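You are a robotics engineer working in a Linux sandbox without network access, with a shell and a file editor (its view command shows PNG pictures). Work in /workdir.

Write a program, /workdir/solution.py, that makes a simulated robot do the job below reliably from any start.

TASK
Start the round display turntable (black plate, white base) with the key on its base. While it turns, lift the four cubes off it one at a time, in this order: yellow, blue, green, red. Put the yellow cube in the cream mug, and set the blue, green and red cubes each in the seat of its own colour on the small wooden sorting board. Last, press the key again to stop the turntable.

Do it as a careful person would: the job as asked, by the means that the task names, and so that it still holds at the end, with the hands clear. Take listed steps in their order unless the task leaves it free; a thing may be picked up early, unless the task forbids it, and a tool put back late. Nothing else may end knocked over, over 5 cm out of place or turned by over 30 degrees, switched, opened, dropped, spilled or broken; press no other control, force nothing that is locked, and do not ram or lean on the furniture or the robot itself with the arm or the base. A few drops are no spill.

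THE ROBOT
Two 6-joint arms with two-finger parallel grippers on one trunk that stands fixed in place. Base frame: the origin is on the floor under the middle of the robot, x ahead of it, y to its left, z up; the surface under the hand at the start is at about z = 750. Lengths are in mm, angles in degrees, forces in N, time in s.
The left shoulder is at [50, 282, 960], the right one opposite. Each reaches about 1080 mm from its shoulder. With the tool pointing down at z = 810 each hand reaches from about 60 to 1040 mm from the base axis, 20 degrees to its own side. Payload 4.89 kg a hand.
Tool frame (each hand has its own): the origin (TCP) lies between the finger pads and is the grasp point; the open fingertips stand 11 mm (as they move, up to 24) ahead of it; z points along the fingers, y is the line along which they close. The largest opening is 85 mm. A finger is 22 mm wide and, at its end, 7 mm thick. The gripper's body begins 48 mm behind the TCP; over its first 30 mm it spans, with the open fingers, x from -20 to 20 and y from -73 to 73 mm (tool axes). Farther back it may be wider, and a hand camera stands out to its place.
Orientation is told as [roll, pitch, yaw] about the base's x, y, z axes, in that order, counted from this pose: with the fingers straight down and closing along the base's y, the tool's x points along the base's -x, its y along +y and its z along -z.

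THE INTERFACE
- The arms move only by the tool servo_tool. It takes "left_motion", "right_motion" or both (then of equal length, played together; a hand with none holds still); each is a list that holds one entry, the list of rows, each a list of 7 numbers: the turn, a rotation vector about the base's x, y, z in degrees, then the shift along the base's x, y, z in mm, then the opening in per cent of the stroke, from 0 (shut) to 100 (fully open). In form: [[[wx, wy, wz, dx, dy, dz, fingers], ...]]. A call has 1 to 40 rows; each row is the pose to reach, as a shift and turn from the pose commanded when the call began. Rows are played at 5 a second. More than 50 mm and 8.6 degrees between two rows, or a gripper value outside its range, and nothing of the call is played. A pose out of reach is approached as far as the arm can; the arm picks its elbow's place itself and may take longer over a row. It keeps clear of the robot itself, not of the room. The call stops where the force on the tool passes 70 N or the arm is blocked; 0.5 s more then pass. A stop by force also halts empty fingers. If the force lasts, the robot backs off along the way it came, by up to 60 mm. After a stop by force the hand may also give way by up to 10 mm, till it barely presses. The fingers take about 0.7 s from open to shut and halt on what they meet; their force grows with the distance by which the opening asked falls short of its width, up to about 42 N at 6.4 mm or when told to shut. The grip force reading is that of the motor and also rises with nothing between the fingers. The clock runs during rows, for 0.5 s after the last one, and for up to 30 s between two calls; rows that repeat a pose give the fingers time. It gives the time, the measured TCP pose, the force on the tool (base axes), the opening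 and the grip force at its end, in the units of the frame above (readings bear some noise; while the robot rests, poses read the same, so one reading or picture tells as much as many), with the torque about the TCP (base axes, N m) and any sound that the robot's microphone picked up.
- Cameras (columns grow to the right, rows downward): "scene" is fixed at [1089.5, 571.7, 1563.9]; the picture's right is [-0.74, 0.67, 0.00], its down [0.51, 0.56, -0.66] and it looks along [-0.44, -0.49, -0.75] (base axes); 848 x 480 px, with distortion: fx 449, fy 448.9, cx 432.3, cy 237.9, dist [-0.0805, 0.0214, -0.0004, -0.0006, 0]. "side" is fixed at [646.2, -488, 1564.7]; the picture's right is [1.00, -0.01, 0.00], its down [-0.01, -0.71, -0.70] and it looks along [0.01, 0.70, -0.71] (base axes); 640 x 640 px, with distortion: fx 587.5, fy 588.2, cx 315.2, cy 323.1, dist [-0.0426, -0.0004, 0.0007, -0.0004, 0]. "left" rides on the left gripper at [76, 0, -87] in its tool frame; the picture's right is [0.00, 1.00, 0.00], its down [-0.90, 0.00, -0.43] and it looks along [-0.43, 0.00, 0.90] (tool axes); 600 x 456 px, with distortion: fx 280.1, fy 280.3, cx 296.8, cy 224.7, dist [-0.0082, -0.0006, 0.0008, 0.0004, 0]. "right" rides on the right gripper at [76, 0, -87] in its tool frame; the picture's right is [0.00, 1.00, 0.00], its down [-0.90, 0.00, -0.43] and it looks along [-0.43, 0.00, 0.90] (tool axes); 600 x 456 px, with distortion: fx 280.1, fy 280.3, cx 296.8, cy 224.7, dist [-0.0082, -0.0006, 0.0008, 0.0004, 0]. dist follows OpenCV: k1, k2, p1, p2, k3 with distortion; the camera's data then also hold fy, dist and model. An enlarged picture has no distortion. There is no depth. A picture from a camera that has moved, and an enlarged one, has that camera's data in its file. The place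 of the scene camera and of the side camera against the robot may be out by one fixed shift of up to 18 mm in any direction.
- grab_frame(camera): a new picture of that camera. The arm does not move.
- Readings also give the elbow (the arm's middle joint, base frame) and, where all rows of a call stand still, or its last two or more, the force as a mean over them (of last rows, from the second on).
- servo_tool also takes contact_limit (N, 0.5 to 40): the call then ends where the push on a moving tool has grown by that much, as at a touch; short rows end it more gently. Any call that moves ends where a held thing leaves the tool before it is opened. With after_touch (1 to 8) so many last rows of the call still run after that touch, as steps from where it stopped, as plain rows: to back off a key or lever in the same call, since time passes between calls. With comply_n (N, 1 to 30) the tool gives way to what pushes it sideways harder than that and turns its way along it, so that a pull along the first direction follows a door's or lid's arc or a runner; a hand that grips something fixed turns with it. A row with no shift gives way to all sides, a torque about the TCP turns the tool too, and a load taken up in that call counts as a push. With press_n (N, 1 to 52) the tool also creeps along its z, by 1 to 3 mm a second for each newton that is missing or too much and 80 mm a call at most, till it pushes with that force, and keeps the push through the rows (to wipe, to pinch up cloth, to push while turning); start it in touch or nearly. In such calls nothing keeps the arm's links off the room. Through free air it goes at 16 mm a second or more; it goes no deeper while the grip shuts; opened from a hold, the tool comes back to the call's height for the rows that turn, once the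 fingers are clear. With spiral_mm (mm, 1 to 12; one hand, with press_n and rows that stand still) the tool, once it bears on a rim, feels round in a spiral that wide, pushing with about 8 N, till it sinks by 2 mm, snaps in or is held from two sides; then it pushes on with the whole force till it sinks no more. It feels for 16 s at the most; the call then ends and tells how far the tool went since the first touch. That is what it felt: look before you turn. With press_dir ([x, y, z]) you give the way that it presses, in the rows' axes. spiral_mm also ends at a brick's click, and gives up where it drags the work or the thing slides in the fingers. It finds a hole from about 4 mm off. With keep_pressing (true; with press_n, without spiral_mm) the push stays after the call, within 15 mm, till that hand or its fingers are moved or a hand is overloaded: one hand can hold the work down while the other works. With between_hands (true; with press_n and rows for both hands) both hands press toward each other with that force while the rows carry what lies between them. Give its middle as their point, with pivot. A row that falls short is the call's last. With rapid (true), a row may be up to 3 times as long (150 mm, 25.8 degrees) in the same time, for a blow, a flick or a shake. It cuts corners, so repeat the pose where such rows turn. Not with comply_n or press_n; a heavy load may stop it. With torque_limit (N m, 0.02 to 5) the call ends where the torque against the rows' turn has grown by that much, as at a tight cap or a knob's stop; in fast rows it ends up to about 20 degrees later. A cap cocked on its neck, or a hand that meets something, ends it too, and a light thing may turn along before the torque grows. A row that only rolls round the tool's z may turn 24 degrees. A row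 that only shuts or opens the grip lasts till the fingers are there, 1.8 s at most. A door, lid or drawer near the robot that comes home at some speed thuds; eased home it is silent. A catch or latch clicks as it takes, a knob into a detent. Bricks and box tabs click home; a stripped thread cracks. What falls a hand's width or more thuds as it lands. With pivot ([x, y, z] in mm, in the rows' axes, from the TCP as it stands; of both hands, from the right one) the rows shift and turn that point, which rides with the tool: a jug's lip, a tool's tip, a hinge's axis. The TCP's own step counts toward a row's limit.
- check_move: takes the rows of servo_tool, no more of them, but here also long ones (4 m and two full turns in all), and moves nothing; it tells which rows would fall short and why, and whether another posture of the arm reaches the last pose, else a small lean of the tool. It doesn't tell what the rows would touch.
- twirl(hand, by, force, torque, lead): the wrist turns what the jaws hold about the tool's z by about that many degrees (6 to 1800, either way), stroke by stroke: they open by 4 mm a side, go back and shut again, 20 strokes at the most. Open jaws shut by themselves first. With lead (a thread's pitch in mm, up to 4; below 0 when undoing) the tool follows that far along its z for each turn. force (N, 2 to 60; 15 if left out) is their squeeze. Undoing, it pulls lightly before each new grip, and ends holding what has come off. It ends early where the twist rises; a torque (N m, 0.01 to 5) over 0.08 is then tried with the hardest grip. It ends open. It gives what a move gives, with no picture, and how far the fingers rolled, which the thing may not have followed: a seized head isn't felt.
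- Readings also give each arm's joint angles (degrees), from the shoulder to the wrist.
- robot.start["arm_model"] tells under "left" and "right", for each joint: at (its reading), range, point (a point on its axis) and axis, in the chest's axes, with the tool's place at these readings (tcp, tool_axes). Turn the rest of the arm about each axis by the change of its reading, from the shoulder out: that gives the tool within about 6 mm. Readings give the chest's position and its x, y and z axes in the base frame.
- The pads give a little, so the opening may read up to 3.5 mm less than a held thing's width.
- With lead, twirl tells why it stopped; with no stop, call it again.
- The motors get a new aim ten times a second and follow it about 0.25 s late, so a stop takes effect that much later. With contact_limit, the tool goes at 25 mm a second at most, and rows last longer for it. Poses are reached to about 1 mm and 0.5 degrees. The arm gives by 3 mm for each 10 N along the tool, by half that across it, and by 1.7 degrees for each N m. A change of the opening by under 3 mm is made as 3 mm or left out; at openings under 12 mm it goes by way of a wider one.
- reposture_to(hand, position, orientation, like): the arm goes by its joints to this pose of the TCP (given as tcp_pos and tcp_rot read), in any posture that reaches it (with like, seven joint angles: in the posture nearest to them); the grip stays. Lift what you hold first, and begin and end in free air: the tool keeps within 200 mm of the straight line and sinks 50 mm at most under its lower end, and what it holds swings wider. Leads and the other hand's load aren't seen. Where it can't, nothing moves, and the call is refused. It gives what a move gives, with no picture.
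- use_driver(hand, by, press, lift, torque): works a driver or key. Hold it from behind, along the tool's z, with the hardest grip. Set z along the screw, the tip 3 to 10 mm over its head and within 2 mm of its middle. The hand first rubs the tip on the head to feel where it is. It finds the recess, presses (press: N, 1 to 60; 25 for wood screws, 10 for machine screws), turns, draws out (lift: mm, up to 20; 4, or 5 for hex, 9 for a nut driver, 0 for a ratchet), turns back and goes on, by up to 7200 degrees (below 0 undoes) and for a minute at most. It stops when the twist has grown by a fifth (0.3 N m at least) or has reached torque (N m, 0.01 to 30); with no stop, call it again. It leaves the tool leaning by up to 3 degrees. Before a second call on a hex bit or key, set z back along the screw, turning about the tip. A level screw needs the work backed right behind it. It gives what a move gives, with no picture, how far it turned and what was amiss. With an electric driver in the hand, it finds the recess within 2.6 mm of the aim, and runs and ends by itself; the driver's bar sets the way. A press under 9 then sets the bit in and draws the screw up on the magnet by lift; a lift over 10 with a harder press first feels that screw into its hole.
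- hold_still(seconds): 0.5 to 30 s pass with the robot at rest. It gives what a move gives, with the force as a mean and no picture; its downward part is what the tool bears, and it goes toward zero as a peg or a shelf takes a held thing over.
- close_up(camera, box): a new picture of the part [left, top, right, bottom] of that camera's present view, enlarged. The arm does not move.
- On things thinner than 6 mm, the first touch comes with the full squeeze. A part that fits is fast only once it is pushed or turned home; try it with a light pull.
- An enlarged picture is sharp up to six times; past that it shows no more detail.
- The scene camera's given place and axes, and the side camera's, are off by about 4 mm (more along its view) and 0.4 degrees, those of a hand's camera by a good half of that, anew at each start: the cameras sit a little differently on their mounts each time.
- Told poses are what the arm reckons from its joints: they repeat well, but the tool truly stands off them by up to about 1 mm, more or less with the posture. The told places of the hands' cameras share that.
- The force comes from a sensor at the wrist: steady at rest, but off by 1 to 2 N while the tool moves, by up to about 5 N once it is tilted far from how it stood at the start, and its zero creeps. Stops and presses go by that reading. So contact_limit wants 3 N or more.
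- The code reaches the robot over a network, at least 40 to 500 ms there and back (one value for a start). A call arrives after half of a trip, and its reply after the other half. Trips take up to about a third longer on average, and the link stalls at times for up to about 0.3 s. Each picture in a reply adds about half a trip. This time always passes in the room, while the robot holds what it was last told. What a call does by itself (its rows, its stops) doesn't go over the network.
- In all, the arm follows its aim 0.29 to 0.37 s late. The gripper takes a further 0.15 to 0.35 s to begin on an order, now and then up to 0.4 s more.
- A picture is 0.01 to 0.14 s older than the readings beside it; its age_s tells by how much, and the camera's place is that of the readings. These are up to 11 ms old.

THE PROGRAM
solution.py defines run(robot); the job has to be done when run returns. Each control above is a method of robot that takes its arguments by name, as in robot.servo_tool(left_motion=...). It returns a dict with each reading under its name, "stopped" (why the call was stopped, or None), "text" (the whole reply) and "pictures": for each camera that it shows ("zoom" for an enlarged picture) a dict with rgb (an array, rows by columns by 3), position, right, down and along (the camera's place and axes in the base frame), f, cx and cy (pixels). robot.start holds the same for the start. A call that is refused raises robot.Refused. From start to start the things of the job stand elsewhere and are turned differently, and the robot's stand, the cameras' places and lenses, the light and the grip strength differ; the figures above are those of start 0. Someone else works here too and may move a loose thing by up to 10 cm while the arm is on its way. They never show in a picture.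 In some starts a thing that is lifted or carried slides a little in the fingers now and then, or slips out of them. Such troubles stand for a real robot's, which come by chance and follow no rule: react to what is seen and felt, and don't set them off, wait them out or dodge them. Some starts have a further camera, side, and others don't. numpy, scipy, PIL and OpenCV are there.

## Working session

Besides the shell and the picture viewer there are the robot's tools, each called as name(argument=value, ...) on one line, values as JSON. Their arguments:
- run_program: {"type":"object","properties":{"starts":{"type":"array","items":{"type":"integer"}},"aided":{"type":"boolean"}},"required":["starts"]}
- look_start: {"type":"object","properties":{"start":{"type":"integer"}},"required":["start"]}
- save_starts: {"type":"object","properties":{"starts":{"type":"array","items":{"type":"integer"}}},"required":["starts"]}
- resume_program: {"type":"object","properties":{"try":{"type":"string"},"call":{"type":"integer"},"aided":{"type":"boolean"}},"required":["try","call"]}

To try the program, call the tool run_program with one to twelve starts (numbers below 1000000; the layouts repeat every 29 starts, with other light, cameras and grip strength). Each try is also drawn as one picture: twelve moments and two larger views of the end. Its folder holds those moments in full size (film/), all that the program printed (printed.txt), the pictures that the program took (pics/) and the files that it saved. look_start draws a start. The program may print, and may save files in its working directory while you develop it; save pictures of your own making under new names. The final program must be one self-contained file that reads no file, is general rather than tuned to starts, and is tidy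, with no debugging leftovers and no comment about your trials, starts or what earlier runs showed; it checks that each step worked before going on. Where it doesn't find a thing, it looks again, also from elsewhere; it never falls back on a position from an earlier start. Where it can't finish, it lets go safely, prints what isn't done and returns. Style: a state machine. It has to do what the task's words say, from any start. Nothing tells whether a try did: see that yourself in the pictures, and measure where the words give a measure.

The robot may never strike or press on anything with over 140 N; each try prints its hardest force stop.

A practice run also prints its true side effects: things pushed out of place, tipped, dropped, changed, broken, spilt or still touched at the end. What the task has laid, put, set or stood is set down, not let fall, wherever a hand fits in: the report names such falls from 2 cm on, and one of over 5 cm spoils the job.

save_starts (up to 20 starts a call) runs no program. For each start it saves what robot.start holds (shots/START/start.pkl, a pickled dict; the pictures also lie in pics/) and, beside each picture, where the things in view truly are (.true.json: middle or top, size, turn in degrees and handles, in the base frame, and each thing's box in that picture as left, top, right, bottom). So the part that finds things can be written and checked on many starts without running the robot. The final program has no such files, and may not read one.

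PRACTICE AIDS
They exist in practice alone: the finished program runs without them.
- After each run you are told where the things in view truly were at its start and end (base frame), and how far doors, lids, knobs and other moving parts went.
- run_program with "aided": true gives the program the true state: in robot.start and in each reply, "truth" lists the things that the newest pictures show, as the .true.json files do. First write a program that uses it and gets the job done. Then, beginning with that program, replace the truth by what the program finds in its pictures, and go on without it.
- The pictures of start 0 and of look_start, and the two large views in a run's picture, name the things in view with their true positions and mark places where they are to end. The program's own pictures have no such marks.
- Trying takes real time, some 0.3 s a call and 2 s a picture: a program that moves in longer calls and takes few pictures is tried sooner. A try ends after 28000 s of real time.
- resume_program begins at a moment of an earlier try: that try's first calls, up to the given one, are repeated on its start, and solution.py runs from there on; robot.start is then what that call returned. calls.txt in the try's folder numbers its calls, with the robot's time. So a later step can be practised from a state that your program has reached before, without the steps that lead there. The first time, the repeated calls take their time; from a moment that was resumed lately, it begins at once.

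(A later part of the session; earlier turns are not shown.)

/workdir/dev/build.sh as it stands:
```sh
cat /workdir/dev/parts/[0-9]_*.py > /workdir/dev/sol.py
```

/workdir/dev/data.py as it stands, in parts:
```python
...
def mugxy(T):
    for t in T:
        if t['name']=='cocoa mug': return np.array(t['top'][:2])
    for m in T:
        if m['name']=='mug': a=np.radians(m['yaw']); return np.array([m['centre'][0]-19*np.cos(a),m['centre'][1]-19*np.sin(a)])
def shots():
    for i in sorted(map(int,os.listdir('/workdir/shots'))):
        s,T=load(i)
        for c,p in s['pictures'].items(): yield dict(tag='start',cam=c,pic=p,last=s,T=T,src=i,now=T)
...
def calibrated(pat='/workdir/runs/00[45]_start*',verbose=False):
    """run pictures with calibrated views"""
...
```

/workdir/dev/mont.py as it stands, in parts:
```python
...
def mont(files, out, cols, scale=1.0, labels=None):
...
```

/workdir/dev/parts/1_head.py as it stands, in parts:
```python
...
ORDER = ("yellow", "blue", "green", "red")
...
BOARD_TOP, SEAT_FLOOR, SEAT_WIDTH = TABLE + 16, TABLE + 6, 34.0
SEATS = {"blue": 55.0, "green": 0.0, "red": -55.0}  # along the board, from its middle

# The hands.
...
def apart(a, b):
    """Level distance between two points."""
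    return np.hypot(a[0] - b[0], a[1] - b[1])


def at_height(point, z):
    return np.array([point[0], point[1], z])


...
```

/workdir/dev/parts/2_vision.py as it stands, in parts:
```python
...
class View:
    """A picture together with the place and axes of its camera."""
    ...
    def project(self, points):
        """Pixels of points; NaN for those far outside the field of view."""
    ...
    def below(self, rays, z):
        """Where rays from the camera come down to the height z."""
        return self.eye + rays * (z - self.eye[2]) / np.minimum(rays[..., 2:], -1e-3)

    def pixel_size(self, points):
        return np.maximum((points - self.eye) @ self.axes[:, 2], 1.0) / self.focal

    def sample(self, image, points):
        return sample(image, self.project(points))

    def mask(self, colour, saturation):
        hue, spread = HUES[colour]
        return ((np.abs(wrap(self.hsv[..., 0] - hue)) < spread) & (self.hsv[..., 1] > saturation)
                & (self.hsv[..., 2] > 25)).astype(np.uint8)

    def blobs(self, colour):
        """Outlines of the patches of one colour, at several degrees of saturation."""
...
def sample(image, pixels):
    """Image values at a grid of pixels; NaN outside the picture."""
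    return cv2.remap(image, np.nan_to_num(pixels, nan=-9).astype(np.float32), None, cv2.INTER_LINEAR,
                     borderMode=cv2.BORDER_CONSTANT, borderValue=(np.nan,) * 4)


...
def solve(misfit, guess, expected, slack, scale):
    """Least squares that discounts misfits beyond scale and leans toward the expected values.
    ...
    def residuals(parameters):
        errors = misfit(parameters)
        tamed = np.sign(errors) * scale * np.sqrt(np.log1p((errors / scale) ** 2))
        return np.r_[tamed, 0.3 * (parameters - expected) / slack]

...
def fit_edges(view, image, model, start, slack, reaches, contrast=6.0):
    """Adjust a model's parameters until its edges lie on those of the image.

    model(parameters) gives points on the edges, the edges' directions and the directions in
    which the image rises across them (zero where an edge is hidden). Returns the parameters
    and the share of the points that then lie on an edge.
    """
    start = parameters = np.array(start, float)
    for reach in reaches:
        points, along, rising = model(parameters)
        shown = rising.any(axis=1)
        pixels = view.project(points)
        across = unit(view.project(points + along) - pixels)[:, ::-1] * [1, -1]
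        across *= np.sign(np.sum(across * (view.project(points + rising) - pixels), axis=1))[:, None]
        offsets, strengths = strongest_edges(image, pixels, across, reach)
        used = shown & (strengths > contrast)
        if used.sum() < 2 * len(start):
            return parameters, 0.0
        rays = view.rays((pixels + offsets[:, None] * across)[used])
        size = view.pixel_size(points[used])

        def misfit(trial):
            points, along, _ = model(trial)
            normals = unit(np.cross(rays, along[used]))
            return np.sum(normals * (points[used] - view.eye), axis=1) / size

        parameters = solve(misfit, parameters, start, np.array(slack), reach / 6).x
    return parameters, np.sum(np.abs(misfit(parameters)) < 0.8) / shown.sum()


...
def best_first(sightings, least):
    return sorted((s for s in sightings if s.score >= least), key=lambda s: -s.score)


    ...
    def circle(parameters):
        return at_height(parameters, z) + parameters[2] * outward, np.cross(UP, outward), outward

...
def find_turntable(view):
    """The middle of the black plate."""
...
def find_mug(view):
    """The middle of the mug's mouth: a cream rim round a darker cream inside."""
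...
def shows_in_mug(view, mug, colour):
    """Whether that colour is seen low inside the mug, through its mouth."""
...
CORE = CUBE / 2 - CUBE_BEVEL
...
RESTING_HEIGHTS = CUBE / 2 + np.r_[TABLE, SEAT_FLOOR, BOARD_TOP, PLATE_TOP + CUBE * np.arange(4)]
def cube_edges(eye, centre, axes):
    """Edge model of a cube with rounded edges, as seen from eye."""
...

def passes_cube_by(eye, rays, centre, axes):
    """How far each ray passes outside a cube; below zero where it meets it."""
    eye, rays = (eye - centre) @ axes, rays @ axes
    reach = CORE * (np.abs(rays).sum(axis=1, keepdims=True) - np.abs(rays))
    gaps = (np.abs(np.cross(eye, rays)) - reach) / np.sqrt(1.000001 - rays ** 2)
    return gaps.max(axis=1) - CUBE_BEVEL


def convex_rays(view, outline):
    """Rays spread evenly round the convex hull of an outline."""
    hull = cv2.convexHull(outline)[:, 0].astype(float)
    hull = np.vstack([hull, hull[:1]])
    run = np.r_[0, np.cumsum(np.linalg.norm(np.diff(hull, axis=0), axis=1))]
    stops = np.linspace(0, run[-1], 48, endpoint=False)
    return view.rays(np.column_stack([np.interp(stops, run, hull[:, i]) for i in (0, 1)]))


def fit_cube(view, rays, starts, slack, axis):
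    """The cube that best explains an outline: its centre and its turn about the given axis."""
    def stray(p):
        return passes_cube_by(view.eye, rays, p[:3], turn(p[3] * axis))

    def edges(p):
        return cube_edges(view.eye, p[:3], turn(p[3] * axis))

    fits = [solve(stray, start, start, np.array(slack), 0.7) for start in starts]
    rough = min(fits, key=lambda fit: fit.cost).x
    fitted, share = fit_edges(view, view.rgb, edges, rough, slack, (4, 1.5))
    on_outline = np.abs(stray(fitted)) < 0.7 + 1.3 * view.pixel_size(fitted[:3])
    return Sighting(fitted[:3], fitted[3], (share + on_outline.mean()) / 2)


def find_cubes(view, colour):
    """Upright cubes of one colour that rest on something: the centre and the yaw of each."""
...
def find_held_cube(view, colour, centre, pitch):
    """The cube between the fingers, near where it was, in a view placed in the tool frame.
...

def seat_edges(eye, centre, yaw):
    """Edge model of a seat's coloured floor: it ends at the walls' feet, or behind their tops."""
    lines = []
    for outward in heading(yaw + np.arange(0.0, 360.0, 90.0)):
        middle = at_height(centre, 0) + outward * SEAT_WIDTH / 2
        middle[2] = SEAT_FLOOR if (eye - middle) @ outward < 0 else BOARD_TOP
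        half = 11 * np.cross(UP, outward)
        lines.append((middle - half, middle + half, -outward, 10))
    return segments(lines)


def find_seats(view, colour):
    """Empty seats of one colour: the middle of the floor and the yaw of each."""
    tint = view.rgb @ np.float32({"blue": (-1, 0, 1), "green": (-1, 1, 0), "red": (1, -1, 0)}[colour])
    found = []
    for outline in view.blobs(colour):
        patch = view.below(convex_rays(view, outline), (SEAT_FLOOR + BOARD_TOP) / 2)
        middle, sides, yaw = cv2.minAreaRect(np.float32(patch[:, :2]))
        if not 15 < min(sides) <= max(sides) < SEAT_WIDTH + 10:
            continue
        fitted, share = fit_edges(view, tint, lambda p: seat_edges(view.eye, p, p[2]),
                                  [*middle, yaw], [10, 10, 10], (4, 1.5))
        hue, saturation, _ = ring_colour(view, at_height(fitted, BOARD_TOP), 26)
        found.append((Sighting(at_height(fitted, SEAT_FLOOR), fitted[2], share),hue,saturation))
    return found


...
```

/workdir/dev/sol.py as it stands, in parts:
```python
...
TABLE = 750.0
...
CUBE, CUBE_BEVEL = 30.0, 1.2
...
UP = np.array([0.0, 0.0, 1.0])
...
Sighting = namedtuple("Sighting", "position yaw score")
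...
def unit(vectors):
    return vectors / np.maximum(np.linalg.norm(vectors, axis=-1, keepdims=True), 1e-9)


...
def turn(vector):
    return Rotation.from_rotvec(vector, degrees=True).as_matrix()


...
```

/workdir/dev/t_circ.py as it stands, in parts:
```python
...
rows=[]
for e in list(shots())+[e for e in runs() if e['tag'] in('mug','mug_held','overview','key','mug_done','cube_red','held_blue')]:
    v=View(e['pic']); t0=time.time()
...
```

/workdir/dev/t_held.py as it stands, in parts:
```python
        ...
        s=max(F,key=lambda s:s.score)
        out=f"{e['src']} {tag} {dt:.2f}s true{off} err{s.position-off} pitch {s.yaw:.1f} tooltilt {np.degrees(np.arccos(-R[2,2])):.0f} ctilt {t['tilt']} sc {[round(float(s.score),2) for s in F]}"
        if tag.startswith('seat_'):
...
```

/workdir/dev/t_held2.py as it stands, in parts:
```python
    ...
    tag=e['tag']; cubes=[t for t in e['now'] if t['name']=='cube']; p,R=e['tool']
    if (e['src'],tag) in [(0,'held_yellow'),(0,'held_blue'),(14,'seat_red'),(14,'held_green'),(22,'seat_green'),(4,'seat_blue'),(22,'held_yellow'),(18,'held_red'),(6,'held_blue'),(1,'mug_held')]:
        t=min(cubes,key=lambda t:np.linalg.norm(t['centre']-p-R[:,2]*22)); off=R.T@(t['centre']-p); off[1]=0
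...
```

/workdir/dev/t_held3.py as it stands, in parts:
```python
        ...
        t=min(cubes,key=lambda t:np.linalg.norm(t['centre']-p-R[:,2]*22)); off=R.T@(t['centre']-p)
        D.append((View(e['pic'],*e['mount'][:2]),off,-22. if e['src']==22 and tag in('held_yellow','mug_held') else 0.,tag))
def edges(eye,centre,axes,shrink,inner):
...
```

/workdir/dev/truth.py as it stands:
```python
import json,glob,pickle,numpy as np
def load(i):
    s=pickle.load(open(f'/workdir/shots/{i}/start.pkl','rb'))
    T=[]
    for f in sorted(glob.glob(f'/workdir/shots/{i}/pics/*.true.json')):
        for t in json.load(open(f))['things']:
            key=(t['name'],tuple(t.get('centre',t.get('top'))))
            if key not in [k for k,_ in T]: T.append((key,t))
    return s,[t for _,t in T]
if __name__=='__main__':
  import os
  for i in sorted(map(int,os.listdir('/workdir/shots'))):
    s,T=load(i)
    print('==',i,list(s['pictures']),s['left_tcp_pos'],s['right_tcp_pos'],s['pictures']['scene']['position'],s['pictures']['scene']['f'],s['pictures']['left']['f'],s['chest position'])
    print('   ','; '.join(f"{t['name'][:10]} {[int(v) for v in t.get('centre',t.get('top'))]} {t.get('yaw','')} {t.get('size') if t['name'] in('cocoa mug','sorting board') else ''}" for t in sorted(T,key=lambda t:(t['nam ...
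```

```bash
cd /workdir/dev; cat > t_show.py <<'E'
from data import *; from sol import *; from mont import mont
ims=[]
W=[(0,'seated_blue'),(1,'seated_green'),(18,'seated_green'),(18,'seated_red'),(4,'seated_red'),(14,'seat_green'),(22,'held_yellow'),(4,'held_blue'),(4,'seat_green'),(4,'held_red'),(6,'seat_green'),(22,'seat_red'),(4,'held_yellow'),(14,'cube_yellow'),(22,'cube_yellow')]
for e in calibrated():
    tag=e['tag']; p,R=e['tool']
    if (e['src'],tag) in W:
        col=tag.split('_')[1]; v=e['view']
        if tag.startswith(('seated','cube')): F=find_cubes(v,col); ax=UP
        else: v=View(e['pic'],*e['mount'][:2]); F=find_held_cube(v,col,np.array([3,0,15.]),0.); ax=np.array([0,1,0])
        c=v.project(F[0].position) if F else np.array([300,205])
        x0,y0,k=int(c[0])-60,int(c[1])-60,3
        im=cv2.resize(e['pic']['rgb'][y0:y0+120,x0:x0+120,::-1],None,fx=k,fy=k,interpolation=cv2.INTER_CUBIC)
        f=lambda u:np.round((u-[x0,y0]+.5)*k-.5).astype(int)
        for o in v.blobs(col): cv2.polylines(im,[f(o)],True,(255,255,255),1)
        if F:
            P,_,N=cube_edges(v.eye,F[0].position,turn(F[0].yaw*ax))
            for u in v.project(P[N.any(1)]): cv2.circle(im,tuple(f(u)),1,(255,0,255),-1)
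        cv2.putText(im,f"{e['src']} {tag}",(3,15),0,.5,(0,255,255),1); ims.append(im)
mont(ims,'a.png',5)
E
python t_show.py
```

```text
(no output)
```

View /workdir/dev/a.png

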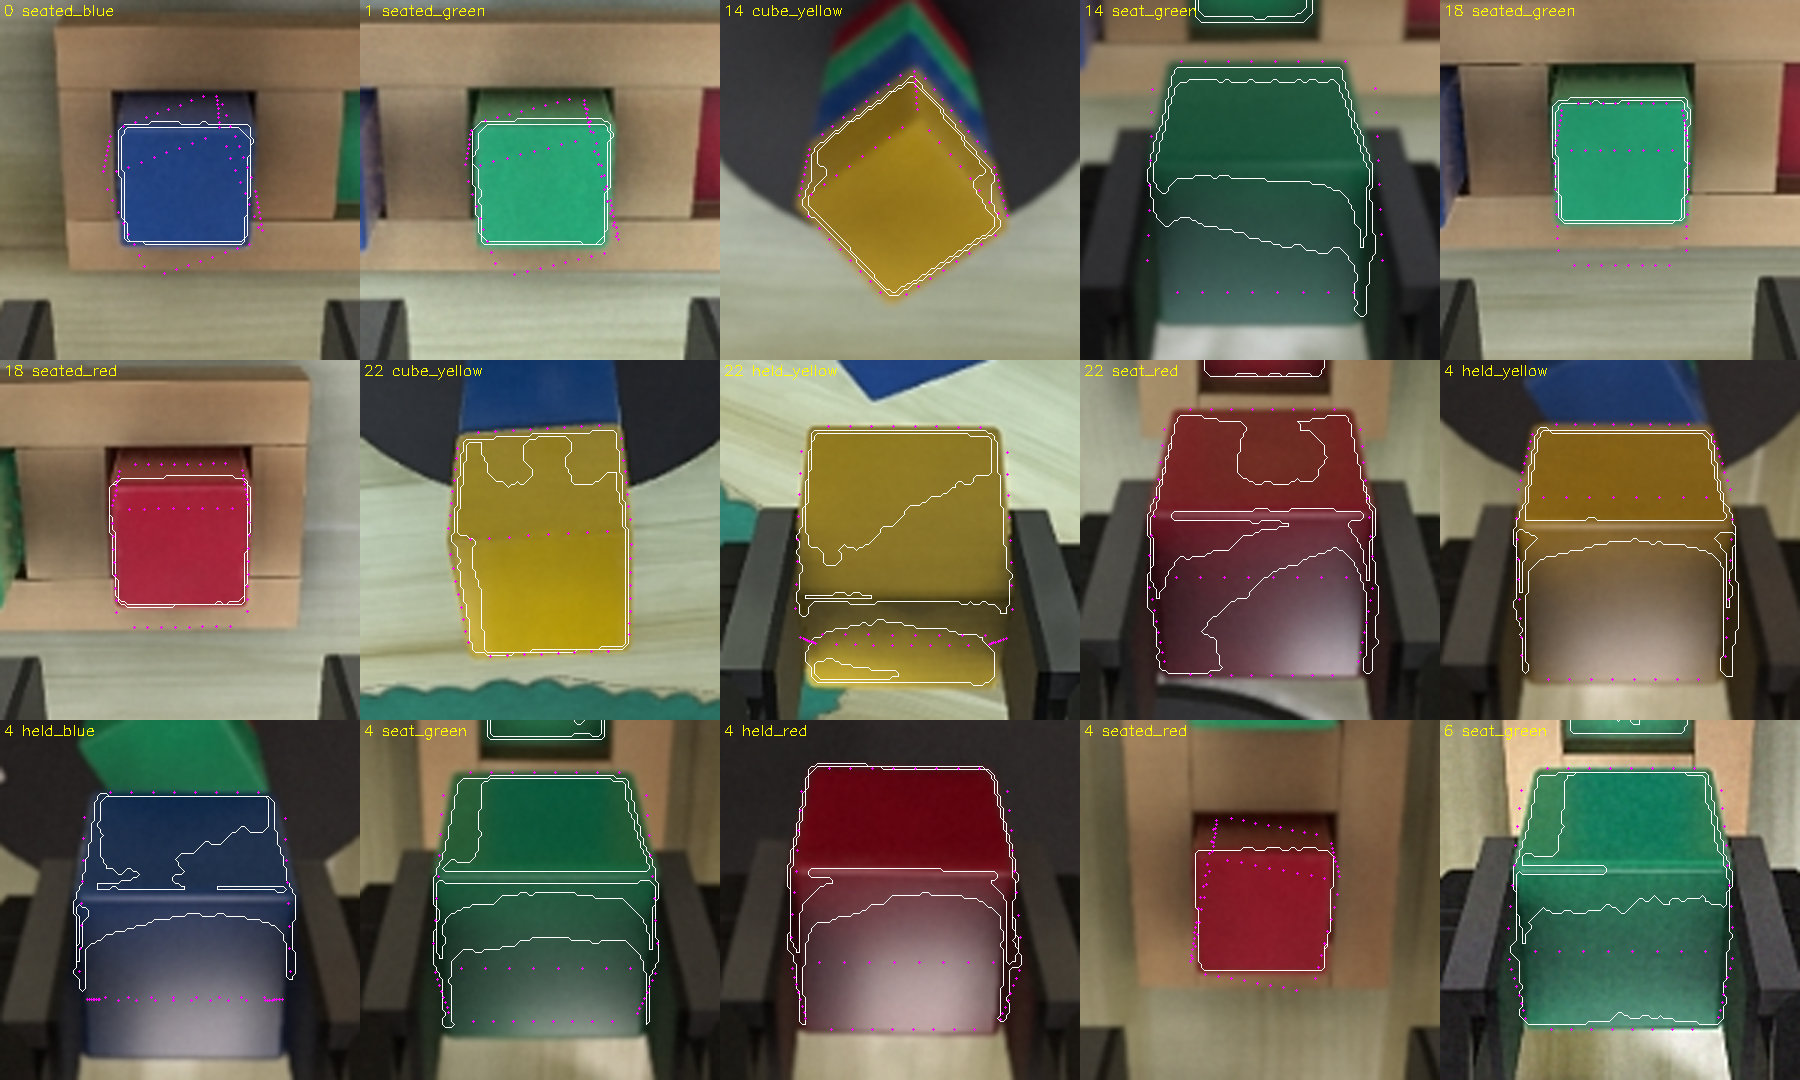

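```bash
cd /workdir/dev/parts; python - <<'E'
s=open('2_vision.py').read()
a=s.index('def passes_cube_by('); b=s.index('def convex_rays(')
s=s[:a]+'''def passes_by(eye, rays, centre, axes, height=CUBE):
    """How far each ray passes outside a cube, or a slice of one; below zero where it meets it."""
    eye, rays = (eye - centre) @ axes, rays @ axes
    half = np.array([CORE, CORE, max(height / 2 - CUBE_BEVEL, 0)])
    first, second = [1, 2, 0], [2, 0, 1]
    reach = half[first] * np.abs(rays[:, second]) + half[second] * np.abs(rays[:, first])
    gaps = (np.abs(np.cross(eye, rays)) - reach) / np.sqrt(1.000001 - rays ** 2)
    return gaps.max(axis=1) - CUBE_BEVEL


'''+s[b:]
a=s.index('def fit_cube('); b=s.index('def seat_edges(')
s=s[:a]+'''def fit_resting_cube(view, rays, guess, height):
    """The upright cube of which an outline shows the top slice of the given height."""
    def stray(p):
        return passes_by(view.eye, rays, p[:3] + (CUBE - height) / 2 * UP, turn(p[3] * UP), height)

    starts = [np.r_[guess - (CUBE - height) / 2 * UP, yaw] for yaw in (0, 30, 60)]
    rough = min((solve(stray, start, start, np.full(4, 30), 1.5) for start in starts), key=lambda fit: fit.cost).x
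    fitted, share = fit_edges(view, view.rgb, lambda p: cube_edges(view.eye, p[:3], turn(p[3] * UP)),
                              rough, [3, 3, 3, 3], (3, 1.5))
    on_outline = np.abs(stray(fitted)) < 0.7 + 1.3 * view.pixel_size(fitted[:3])
    return Sighting(fitted[:3], fitted[3], (share + on_outline.mean()) / 2)


def find_cubes(view, colour):
    """Upright cubes of one colour that rest on something: the centre and the yaw of each.

    A cube's sides may mirror what it stands on, so that only its top shows the colour.
    """
    found = []
    for outline in view.blobs(colour):
        rays = convex_rays(view, outline)
        ray = unit(rays.mean(axis=0))
        distance = 0.6 * CUBE / np.linalg.norm(rays - ray, axis=1).mean()
        guess = view.eye + distance * ray
        if not TABLE - 0.2 * distance < guess[2] < RESTING_HEIGHTS.max() + 0.3 * distance:
            continue
        for height in (CUBE, 0.0):
            cube = fit_resting_cube(view, rays, guess, height)
            misses = np.abs(RESTING_HEIGHTS - cube.position[2])
            if misses.min() < 12 + (distance / 100) ** 2:
                centre = view.below(cube.position - view.eye, RESTING_HEIGHTS[misses.argmin()])
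                found.append(cube._replace(position=centre))
    return best_first(found, 0.0)


def find_held_cube(view, colour, centre, pitch):
    """The cube between the fingers, near where it was, in a view placed in the tool frame.

    The sighting holds its centre and, as yaw, its turn about the line of the grip. Glare may
    hide the colour of its top, so only the leading part of the outline is trusted.
    """
    def pose(p):
        return p[:3], turn([0, p[3], 0])

    found = []
    pixel = tuple(view.project(centre))
    for outline in view.blobs(colour):
        if cv2.contourArea(outline) < 700 or cv2.pointPolygonTest(outline, pixel, True) < -35:
            continue
        rays = view.rays(outline[outline[:, 1] < outline[:, 1].min() + 15])
        for swing in (0, -12, 12, -24, 24):
            start = np.r_[centre[0], 0, centre[2], pitch + swing]
            rough = solve(lambda p: passes_by(view.eye, rays, *pose(p)) + 0.5, start, start,
                          np.array([0.5, 0.1, 1, 0.1]), 1.5).x
            fitted, share = fit_edges(view, view.rgb, lambda p: cube_edges(view.eye, *pose(p)),
                                      rough, [2, 0.3, 2, 0.7], (6, 3, 1.5))
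            found.append(Sighting(fitted[:3], fitted[3], share - 0.1 * bool(swing)))
    return best_first(found, 0.0)


'''+s[b:]
open('2_vision.py','w').write(s)
E
cd ..; sh build.sh; sed -i 's/np.array(\[3,0,15.\])/np.array([1,0,17.])/' t_cube.py; python t_cube.py
```

```text
0 cube_blue blue 0.24s OK d[0.3 0.4 0. ] yaw-0.5 sc0.97 | OK d[0.3 0.4 0. ] yaw-0.5 sc0.95 | xx z892 sc0.44
0 seated_blue blue 0.27s OK d[0.2 0.  0. ] yaw0.1 sc0.86 | OK d[0.2 0.1 0. ] yaw0.2 sc0.72
0 seated_blue green 0.37s xx z765 sc0.68
0 seated_blue red 0.35s xx z765 sc0.64
0 cube_green green 0.50s OK d[0.1 0.2 0. ] yaw-0.9 sc0.87 | OK d[0.1 0.2 0. ] yaw-1.0 sc0.81 | xx z765 sc0.52
0 seated_green green 0.27s OK d[ 0.4 -0.2  0. ] yaw-0.4 sc0.94 | OK d[ 0.4 -0.2  0. ] yaw-0.4 sc0.84 | OK d[ 6.1 -5.1 -6. ] yaw17.4 sc0.37
0 seated_green red 0.29s xx z765 sc0.69 | xx z765 sc0.69
0 cube_red red 0.55s OK d[0.3 0.3 0. ] yaw-1.8 sc0.92 | OK d[0.3 0.3 0. ] yaw-1.8 sc0.91 | xx z832 sc0.50
0 seated_red red 0.35s OK d[-3.8  3.5 10. ] yaw0.5 sc0.81 | OK d[-3.4  4.  10. ] yaw-3.4 sc0.69 | OK d[ 5.8 -5.7 -6. ] yaw19.1 sc0.42
1 cube_blue blue 0.35s OK d[0.6 0.1 0. ] yaw-1.0 sc0.97 | OK d[0.6 0.1 0. ] yaw-1.0 sc0.97 | xx z892 sc0.62
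1 seated_blue blue 0.23s OK d[-0.3 -0.3  0. ] yaw-0.2 sc0.97 | OK d[-0.3 -0.3  0. ] yaw-0.2 sc0.84 | OK d[ 4.8 -5.4 -6. ] yaw-13.6 sc0.35
1 seated_blue green 0.28s xx z765 sc0.67
1 seated_blue red 0.31s 
1 cube_green green 0.64s OK d[-0.5  0.1  0. ] yaw0.3 sc0.94 | OK d[-0.5  0.1  0. ] yaw0.2 sc0.90 | xx z862 sc0.62
1 seated_green green 0.25s OK d[-0.3  0.3  0. ] yaw-0.2 sc0.91 | OK d[-0.3  0.3  0. ] yaw-0.2 sc0.83 | OK d[ 4.3 -4.1 -6. ] yaw-11.3 sc0.36
1 seated_green red 0.29s xx z765 sc0.66
1 cube_red red 0.51s OK d[-0.4 -0.1  0. ] yaw-1.4 sc0.91 | OK d[-0.4 -0.1  0. ] yaw-1.4 sc0.91 | xx z765 sc0.61
1 seated_red red 0.30s OK d[-0.6 -0.7  0. ] yaw-0.1 sc0.99 | OK d[-0.6 -0.7  0. ] yaw-0.0 sc0.87 | OK d[ 1.9 -4.3 10. ] yaw-0.5 sc0.59
   held 14 mug_held [-0.6 -0.5  1.5  2.5] 0.84
14 cube_blue blue 0.22s OK d[0.9 0.3 0. ] yaw0.4 sc0.92 | OK d[0.9 0.3 0. ] yaw0.4 sc0.88 | xx z892 sc0.62
   held 14 held_blue [-1.1  0.5  1.9  1.4] 0.68
   held 14 seat_blue [-0.9 -0.1  1.7  0. ] 0.73
14 seated_blue blue 0.27s OK d[-0.2  0.8  0. ] yaw-0.1 sc0.71 | OK d[-0.2 -1.5 -6. ] yaw-0.1 sc0.64
14 seated_blue green 0.16s 
14 seated_blue red 0.27s 
14 cube_green green 0.34s OK d[-0.4 -0.5  0. ] yaw-0.4 sc0.94 | OK d[-0.4 -0.5  0. ] yaw-0.4 sc0.80 | xx z862 sc0.65
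14 seated_green green 0.28s OK d[-0.3 -0.2  0. ] yaw0.6 sc0.87 | OK d[-0.3 -0.2  0. ] yaw0.6 sc0.78 | OK d[ 4.7 -4.6 -6. ] yaw12.9 sc0.34
14 seated_green red 0.25s xx z765 sc0.67
14 cube_red red 0.61s OK d[ 0.8 -0.4  0. ] yaw-1.2 sc0.90 | OK d[ 0.8 -0.4  0. ] yaw-1.3 sc0.89 | xx z765 sc0.53
14 seated_red red 0.36s OK d[0.5 0.3 0. ] yaw-0.0 sc0.86 | OK d[0.5 0.3 0. ] yaw-0.1 sc0.83 | OK d[ 5.5 -4.2 -6. ] yaw16.8 sc0.34
18 cube_blue blue 0.21s OK d[-0.  -0.3  0. ] yaw-2.7 sc0.98 | OK d[-0.  -0.3  0. ] yaw-2.7 sc0.97 | xx z892 sc0.67
18 seated_blue blue 0.20s OK d[-0.8 -0.2  0. ] yaw0.2 sc0.98 | OK d[-0.8 -0.2  0. ] yaw0.1 sc0.87 | OK d[-0.8 -0.2  0. ] yaw0.1 sc0.87
18 seated_blue green 0.29s xx z765 sc0.54
18 seated_blue red 0.29s 
18 cube_green green 0.40s OK d[-0.1 -0.1  0. ] yaw-2.2 sc0.97 | OK d[-0.1 -0.1  0. ] yaw-2.2 sc0.95 | xx z862 sc0.65
   held 18 seat_green [ 0.  -0.6  0.3  1.9] 0.7
18 seated_green green 0.21s OK d[-0.2 -0.   0. ] yaw-0.1 sc0.99 | OK d[-0.2 -0.   0. ] yaw-0.1 sc0.88 | OK d[-0.2 -0.   0. ] yaw-0.1 sc0.87
18 seated_green red 0.29s xx z765 sc0.69
18 cube_red red 0.54s OK d[-0.1 -0.2  0. ] yaw-3.1 sc0.91 | OK d[-0.1 -0.2  0. ] yaw-3.2 sc0.91 | xx z765 sc0.61
18 seated_red red 0.26s OK d[-0.2  0.2  0. ] yaw0.1 sc0.91 | OK d[-0.2  0.2  0. ] yaw0.1 sc0.89 | OK d[ 6.6 -0.1  0. ] yaw-1.6 sc0.50
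22 cube_yellow yellow 0.49s OK d[ 0.9 -0.6  0. ] yaw-1.8 sc0.96 | xx z892 sc0.70 | xx z892 sc0.69
   held 22 held_yellow [ 0.1  0.   0.4 23.7] 0.81
   held 22 mug_held [-0.5  0.3 -0.5 24.4] 0.7
22 cube_blue blue 0.29s OK d[ 0.8 -0.6  0. ] yaw-1.2 sc0.94 | OK d[ 0.9 -0.6  0. ] yaw-1.1 sc0.82 | xx z892 sc0.53
   held 22 seat_blue [-0.6  0.   0.9  2.4] 0.7
22 seated_blue blue 0.25s OK d[-0.4 -0.1  0. ] yaw-0.5 sc0.94 | OK d[-0.4 -0.1  0. ] yaw-0.6 sc0.83 | OK d[ 4.2  5.5 -6. ] yaw-20.0 sc0.37
22 seated_blue green 0.37s xx z765 sc0.38 | xx z892 sc0.28 | xx z862 sc0.28
22 seated_blue red 0.37s xx z832 sc0.39 | xx z832 sc0.37
22 cube_green green 0.63s OK d[ 1.1 -0.6  0. ] yaw-0.8 sc0.92 | OK d[ 1.1 -0.6  0. ] yaw-0.8 sc0.92 | OK d[-6.2  0.6  0. ] yaw-1.6 sc0.50
22 seated_green green 0.51s OK d[-0.5 -0.   0. ] yaw-0.1 sc0.86 | OK d[-0.5 -0.   0. ] yaw-0.3 sc0.76 | OK d[ 4.8  6.  -6. ] yaw-18.2 sc0.38
22 seated_green red 0.79s xx z892 sc0.50 | xx z892 sc0.50 | xx z892 sc0.50
22 cube_red red 0.79s OK d[-0.2 -0.7  0. ] yaw-1.3 sc0.92 | OK d[-0.2 -0.7  0. ] yaw-1.3 sc0.92 | xx z765 sc0.49
22 seated_red red 0.49s OK d[ 0.6 -0.4  0. ] yaw-0.1 sc0.86 | OK d[ 0.6 -0.4  0. ] yaw-0.1 sc0.85 | OK d[ 5.6  5.1 -6. ] yaw18.9 sc0.41
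   held 4 held_yellow [ 1.7 -1.1 -1.   0.5] 0.71
4 cube_blue blue 0.23s OK d[-0.2 -1.4  0. ] yaw0.2 sc0.94 | OK d[-0.2 -1.4  0. ] yaw0.1 sc0.91 | xx z892 sc0.66
4 seated_blue blue 0.27s OK d[-1.  -0.1  0. ] yaw-0.1 sc0.72 | OK d[ 1.3 -0.2 -6. ] yaw-0.5 sc0.62
4 seated_blue green 0.24s xx z862 sc0.32
4 seated_blue red 0.33s 
4 cube_green green 0.31s OK d[-0.7 -1.4  0. ] yaw-0.5 sc0.97 | OK d[-0.7 -1.4  0. ] yaw-0.5 sc0.82 | xx z862 sc0.65
4 seated_green green 0.38s OK d[-0.1 -0.3  0. ] yaw-0.4 sc0.86 | OK d[-0.1 -0.2  0. ] yaw-0.4 sc0.77 | xx z892 sc0.50
4 seated_green red 0.34s 
4 cube_red red 0.73s OK d[-0.3 -0.3  0. ] yaw-1.0 sc0.89 | OK d[-0.3 -0.3  0. ] yaw-1.0 sc0.89 | xx z765 sc0.50
   held 4 seat_red [-0.6  0.1 -4.6 -9.9] 0.36
4 seated_red red 0.25s OK d[ 0.1 -0.5  0. ] yaw-0.5 sc0.97 | OK d[ 0.1 -0.5  0. ] yaw-0.5 sc0.97
6 cube_blue blue 0.25s OK d[-0.3 -0.2  0. ] yaw-1.0 sc0.93 | OK d[-0.3 -0.2  0. ] yaw-1.0 sc0.84 | xx z892 sc0.41
6 seated_blue blue 0.34s OK d[0.2 0.1 0. ] yaw0.0 sc0.80 | OK d[ 0.3  2.5 -6. ] yaw1.4 sc0.64
6 seated_blue green 0.15s 
6 seated_blue red 0.16s 
6 cube_green green 0.27s OK d[-0.4 -0.2  0. ] yaw-1.3 sc0.96 | OK d[-0.4 -0.2  0. ] yaw-1.3 sc0.94 | xx z862 sc0.67
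6 seated_green green 0.26s OK d[-0.1  0.   0. ] yaw-0.4 sc0.99 | OK d[-0.  0.  0.] yaw-0.4 sc0.75
6 seated_green red 0.40s 
6 cube_red red 0.59s OK d[-0.3 -0.4  0. ] yaw-0.3 sc0.98 | OK d[-0.3 -0.4  0. ] yaw-0.3 sc0.97 | xx z781 sc0.61
6 seated_red red 0.33s OK d[-0.2 -0.7  0. ] yaw0.5 sc0.93 | OK d[-0.2 -0.7  0. ] yaw0.5 sc0.81 | OK d[ 4.   3.4 -6. ] yaw17.6 sc0.44
[-0.03 -0.14  0.28  2.08  0.79] [0.6  0.4  0.93 4.59 0.09]
```

```bash
cd /workdir/dev/parts; python - <<'E'
s=open('2_vision.py').read()
a=s.index('def fit_resting_cube('); b=s.index('def seat_edges(')
s=s[:a]+'''def fit_upright_cube(view, start, slack):
    """Centre and yaw of an upright cube near start, and the share of its edges that show."""
    return fit_edges(view, view.rgb, lambda p: cube_edges(view.eye, p[:3], turn(p[3] * UP)),
                     start, np.full(4, slack), (3, 1.5))


def cube_from_outline(view, rays, guess, height):
    """The upright cube of which an outline shows the top slice of the given height."""
    rise = (CUBE - height) / 2 * UP

    def stray(p):
        return passes_by(view.eye, rays, p[:3] + rise, turn(p[3] * UP), height)

    starts = [np.r_[guess - rise, yaw] for yaw in (0, 30, 60)]
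    rough = min((solve(stray, start, start, 30, 1.5) for start in starts), key=lambda fit: fit.cost)
    fitted, share = fit_upright_cube(view, rough.x, 3.0)
    on_outline = np.abs(stray(fitted)) < 0.7 + 1.3 * view.pixel_size(fitted[:3])
    return Sighting(fitted[:3], fitted[3], (share + on_outline.mean()) / 2)


def find_cubes(view, colour):
    """Upright cubes of one colour that rest on something: the centre and the yaw of each.

    A cube's sides may mirror what it stands on, so that only its top shows the colour.
    An empty seat looks much like such a top and is left out.
    """
    seats = [seat.position for seat in find_seats(view, colour) if seat.score > 0.85] if colour in SEATED else []
    found = []
    for outline in view.blobs(colour):
        rays = convex_rays(view, outline)
        ray = unit(rays.mean(axis=0))
        distance = 0.6 * CUBE / np.linalg.norm(rays - ray, axis=1).mean()
        guess = view.eye + distance * ray
        if not TABLE - 0.2 * distance < guess[2] < RESTING_HEIGHTS.max() + 0.3 * distance:
            continue
        empty_seat = any(apart(view.below(ray, BOARD_TOP), seat) < 10 for seat in seats)
        for height in (CUBE, 0.0):
            cube = cube_from_outline(view, rays, guess, height)
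            misses = np.abs(RESTING_HEIGHTS - cube.position[2])
            if misses.min() < 12 + (distance / 100) ** 2 and (not empty_seat or cube.score > 0.85):
                centre = view.below(cube.position - view.eye, RESTING_HEIGHTS[misses.argmin()])
                found.append(cube._replace(position=centre))
    return best_first(found, 0.62)


def find_held_cube(view, colour, centre, pitch):
    """The cube between the fingers, near where it was, in a view placed in the tool frame.

    The sighting holds its centre and, as yaw, its turn about the line of the grip. Glare may
    hide the colour of its top, so only the leading part of its outline is trusted.
    """
    def pose(p):
        return p[:3], turn([0, p[3], 0])

    def fitted_from(start, handicap):
        fitted, share = fit_edges(view, view.rgb, lambda p: cube_edges(view.eye, *pose(p)),
                                  start, [2, 0.3, 2, 0.7], (6, 3, 1.5))
        return Sighting(fitted[:3], fitted[3], share - handicap)

    found = [fitted_from([centre[0], 0, centre[2], pitch], 0.03)]
    pixel = tuple(view.project(centre))
    for outline in view.blobs(colour):
        if cv2.contourArea(outline) < 700 or cv2.pointPolygonTest(outline, pixel, True) < -35:
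            continue
        rays = view.rays(outline[outline[:, 1] < outline[:, 1].min() + 15])
        for swing in (0, -12, 12, -24, 24):
            start = np.array([centre[0], 0, centre[2], pitch + swing])
            rough = solve(lambda p: passes_by(view.eye, rays, *pose(p)) + 0.5, start, start,
                          [0.5, 0.1, 1, 0.1], 1.5)
            found.append(fitted_from(rough.x, 0.1 if swing else 0.0))
    return best_first(found, 0.55)


def sits_in_seat(view, colour, seat):
    """Whether a cube of that colour stands level on the floor of the seat."""
    expected = np.r_[seat.position + CUBE / 2 * UP, seat.yaw]
    fitted, share = fit_upright_cube(view, expected, 1.5)
    across = np.linspace(-12, 12, 9)
    top = np.stack(np.meshgrid(across, across, CUBE / 2), -1)[:, :, 0] @ turn(fitted[3] * UP).T + fitted[:3]
    coloured = np.nan_to_num(view.sample(np.float32(view.mask(colour, 0.2)), top)).mean()
    return share,coloured,apart(fitted,expected),fitted[2]-expected[2]


'''+s[b:]
s=s.replace("(parameters - expected) / slack]","(parameters - expected) / np.asarray(slack)]").replace("start, np.array(slack), reach / 6)","start, slack, reach / 6)")
s=s.replace('''        found.append((Sighting(at_height(fitted, SEAT_FLOOR), fitted[2], share),hue,saturation))
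    return found''','''        if 10 < hue < 50 and 0.12 < saturation < 0.7:
            found.append(Sighting(at_height(fitted, SEAT_FLOOR), fitted[2], share))
    return best_first(found, 0.65)''')
open('2_vision.py','w').write(s)
h=open('1_head.py').read()
h=h.replace('SEATS = {"blue": 55.0, "green": 0.0, "red": -55.0}  # along the board, from its middle\n','')
h=h.replace('HUES =','SEATED = ORDER[1:]\nHUES =',1)
open('1_head.py','w').write(h)
E
cd ..; sh build.sh
cat > t_fixed.py <<'E'
from data import *; from sol import *
import time,collections
np.set_printoptions(suppress=True,precision=1)
st=collections.defaultdict(lambda:collections.defaultdict(list))
for e in shots():
    v=View(e['pic']); T=e['T']; c=[t for t in T if t['name']=='cube'][0]['centre']
    D={'plate':(find_turntable(v),c),'mug':(find_mug(v),mugxy(T))}
    for col in SEATED:
        ts=[t for t in T if t['name'].startswith(col+' seat')]
        D[col]=(find_seats(v,col),ts[0]['top'] if ts else None)
    for k,(F,t) in D.items():
        for i,s in enumerate(F):
            if t is None or apart(s.position,t)<28:
                if i==0: st[k][e['cam']].append(e['src'])
            else: print('false',e['src'],e['cam'],k,'rank',i,s.position,round(s.score,2),'from plate',round(apart(s.position,c)))
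for k in st: print(k,{c:sorted(set(range(29))-set(l)) if c in('scene','side') else len(l) for c,l in st[k].items()},'nowhere but side',sorted(set(range(29))-set(st[k]['scene']+st[k]['left']+st[k]['right'])))
for e in calibrated():
    if e['tag'].startswith('seated'):
        o=[]
        for col in SEATED:
            t=[t for t in e['T'] if t['name'].startswith(col+' seat')][0]
            r=sits_in_seat(e['view'],col,Sighting(np.array(t['top']),t['yaw'],1)); full=SEATED.index(col)<=SEATED.index(e['tag'][7:])
            o.append(('FULL ' if full else 'empty')+' %.2f %.2f %4.1f %4.1f'%r+' s%.2f'%max([s.score for s in find_seats(e['view'],col)]+[0]))
        print(e['src'],' | '.join(o))
    if e['tag'] in('mug_done','mug_held','mug'):
        F=find_mug(e['view']); m=mugxy(e['T']); print('      ',e['src'],e['tag'],[((s.position[:2]-m),round(s.score,2)) for s in F],shows_in_mug(e['view'],at_height(m,845),'yellow'))
E
python t_fixed.py
```

```text
false 16 right red rank 0 [1286.  -421.4  756. ] 0.7 from plate 533
plate {'scene': [], 'right': 19, 'side': [], 'left': 19} nowhere but side []
mug {'scene': [], 'side': [], 'left': 17, 'right': 4} nowhere but side []
green {'scene': [6], 'right': 26, 'left': 26, 'side': []} nowhere but side []
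red {'scene': [6, 12], 'right': 26, 'left': 27, 'side': [16]} nowhere but side [12]
blue {'right': 24, 'left': 19, 'side': [5, 18, 21, 24, 27], 'scene': [0, 6, 12, 15, 18, 22]} nowhere but side []
       0 mug [(array([-0.2,  0.2]), np.float64(0.97))] False
       0 mug_held [(array([-0.1,  0.7]), np.float64(0.74))] False
       0 mug_done [(array([0. , 0.4]), np.float64(0.97))] True
0 FULL  0.71 1.00  0.2  0.7 s0.00 | empty 0.25 0.41  1.4  0.5 s0.68 | empty 0.39 0.19  4.1 -4.3 s0.00
0 FULL  0.74 1.00  0.7  0.4 s0.00 | FULL  0.86 1.00  0.2  0.7 s0.00 | empty 0.28 0.43  1.2  0.4 s0.00
0 FULL  0.68 1.00  0.5 -0.1 s0.00 | FULL  0.76 1.00  0.4  0.5 s0.00 | FULL  0.84 1.00  0.5  0.3 s0.00
       1 mug [(array([-0.5, -0.8]), np.float64(0.96))] False
       1 mug_held [(array([-0.5, -0.7]), np.float64(0.93))] False
       1 mug_done [(array([-0. , -0.9]), np.float64(0.93))] True
1 FULL  0.95 1.00  0.5  0.8 s0.00 | empty 0.32 0.39  1.1  0.4 s0.72 | empty 0.40 0.19  2.8 -2.1 s0.00
1 FULL  0.78 1.00  0.9 -0.1 s0.00 | FULL  0.82 1.00  0.5  0.3 s0.00 | empty 0.36 0.37  1.3  0.1 s0.00
1 FULL  0.78 1.00  1.0 -0.1 s0.00 | FULL  0.67 1.00  0.2 -0.4 s0.00 | FULL  0.95 1.00  0.9 -0.3 s0.00
       14 mug [(array([0.3, 0.1]), np.float64(0.92))] False
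       14 mug_held [(array([-0. ,  0.1]), np.float64(0.67))] False
       14 mug_done [(array([ 0.4, -0. ]), np.float64(0.91))] True
14 FULL  0.68 1.00  0.7 -0.5 s0.00 | empty 0.26 0.40  0.9 -0.5 s0.00 | empty 0.29 0.19  2.3 -0.9 s0.00
14 FULL  0.74 1.00  1.1 -0.2 s0.00 | FULL  0.82 1.00  1.1 -1.1 s0.00 | empty 0.31 0.41  1.0 -0.3 s0.00
14 FULL  0.64 1.00  1.1 -0.3 s0.00 | FULL  0.69 1.00  1.5 -0.5 s0.00 | FULL  0.71 1.00  0.3 -0.9 s0.00
       18 mug [(array([-0.4, -0.4]), np.float64(0.91))] False
       18 mug_held [(array([-0.5, -0.4]), np.float64(0.71))] False
       18 mug_done [(array([-0. , -0.3]), np.float64(0.98))] True
18 FULL  0.98 1.00  0.3  1.1 s0.00 | empty 0.26 0.43  0.7  1.0 s0.00 | empty 0.44 0.21  4.2 -4.1 s0.80
18 FULL  0.83 1.00  0.3  0.9 s0.00 | FULL  0.98 1.00  0.4  0.3 s0.75 | empty 0.29 0.43  0.6  0.2 s0.00
18 FULL  0.76 1.00  0.7 -0.2 s0.00 | FULL  0.76 1.00  0.3 -0.0 s0.00 | FULL  0.98 1.00  0.2 -0.1 s0.00
       22 mug [(array([0.1, 0.4]), np.float64(0.94))] False
       22 mug_held [(array([ 0. , -0.1]), np.float64(0.96))] False
       22 mug_done [(array([0.2, 0.3]), np.float64(0.97))] True
22 FULL  0.93 1.00  0.6  0.1 s0.00 | empty 0.32 0.22  0.9  2.2 s0.80 | empty 0.36 0.00  0.8  2.2 s0.75
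22 FULL  0.82 1.00  0.8  1.3 s0.00 | FULL  0.75 1.00  1.2  0.3 s0.00 | empty 0.39 0.33  2.7  0.6 s0.00
22 FULL  0.62 0.73  1.0  1.9 s0.00 | FULL  0.75 1.00  0.9  0.8 s0.00 | FULL  0.71 1.00  0.7  0.2 s0.00
       4 mug [(array([-1.1, -1.4]), np.float64(0.96))] False
       4 mug_held [(array([-0.6, -1.8]), np.float64(0.93))] False
       4 mug_done [(array([-0.9, -2.2]), np.float64(0.94))] True
4 FULL  0.71 1.00  1.1  0.4 s0.00 | empty 0.32 0.27  1.5  1.2 s0.75 | empty 0.41 0.00  1.0  1.8 s0.70
4 FULL  0.61 0.90  0.8  0.0 s0.00 | FULL  0.71 1.00  1.3  0.2 s0.00 | empty 0.43 0.24  1.9  2.5 s0.00
4 FULL  0.54 0.78  0.2  2.9 s0.00 | FULL  0.61 0.95  0.4 -1.6 s0.00 | FULL  0.95 1.00  0.4 -0.8 s0.00
       6 mug [(array([0.2, 0.1]), np.float64(0.89))] False
       6 mug_held [(array([ 0.3, -0.4]), np.float64(0.8))] False
       6 mug_done [(array([0.3, 0. ]), np.float64(0.96))] True
6 FULL  0.73 1.00  0.9  2.6 s0.00 | empty 0.38 0.24  1.3  2.2 s0.90 | empty 0.41 0.00  0.7  2.0 s0.90
6 FULL  0.66 0.92  0.6 -3.6 s0.00 | FULL  0.98 1.00  0.6  1.5 s0.00 | empty 0.34 0.24  1.3  2.2 s0.80
6 FULL  0.55 0.78  0.4  3.1 s0.00 | FULL  0.73 0.89  1.4 -4.5 s0.00 | FULL  0.86 1.00  0.5  1.1 s0.00
```

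```bash
cd /workdir/dev; cat > t_show2.py <<'E'
from data import *; from sol import *; from mont import mont
ims=[]
for e in calibrated():
    tag=e['tag']; v=e['view']
    L={'seated_blue':['green','red'],'seat_blue':['blue'],'seated_green':['red']}.get(tag,[])
    for col in L:
        t=[t for t in e['T'] if t['name'].startswith(col+' seat')][0]; c=v.project(np.array(t['top'],float))
        x0,y0,k=int(c[0])-42,int(c[1])-42,3
        im=cv2.resize(e['pic']['rgb'][y0:y0+84,x0:x0+84,::-1],None,fx=k,fy=k,interpolation=cv2.INTER_CUBIC)
        f=lambda u:np.round((u-[x0,y0]+.5)*k-.5).astype(int)
        for o in v.blobs(col): cv2.polylines(im,[f(o)],True,(255,255,255),1)
        P,_,N=seat_edges(v.eye,np.array(t['top'],float),t['yaw'])
        for u in v.project(P): cv2.circle(im,tuple(f(u)),1,(255,0,255),-1)
        cv2.putText(im,f"{e['src']} {tag} {max([s.score for s in find_seats(v,col)]+[0]):.2f}",(3,15),0,.5,(0,255,255),1); ims.append(im)
mont(ims,'a.png',7)
E
python t_show2.py
```

```text
(no output)
```

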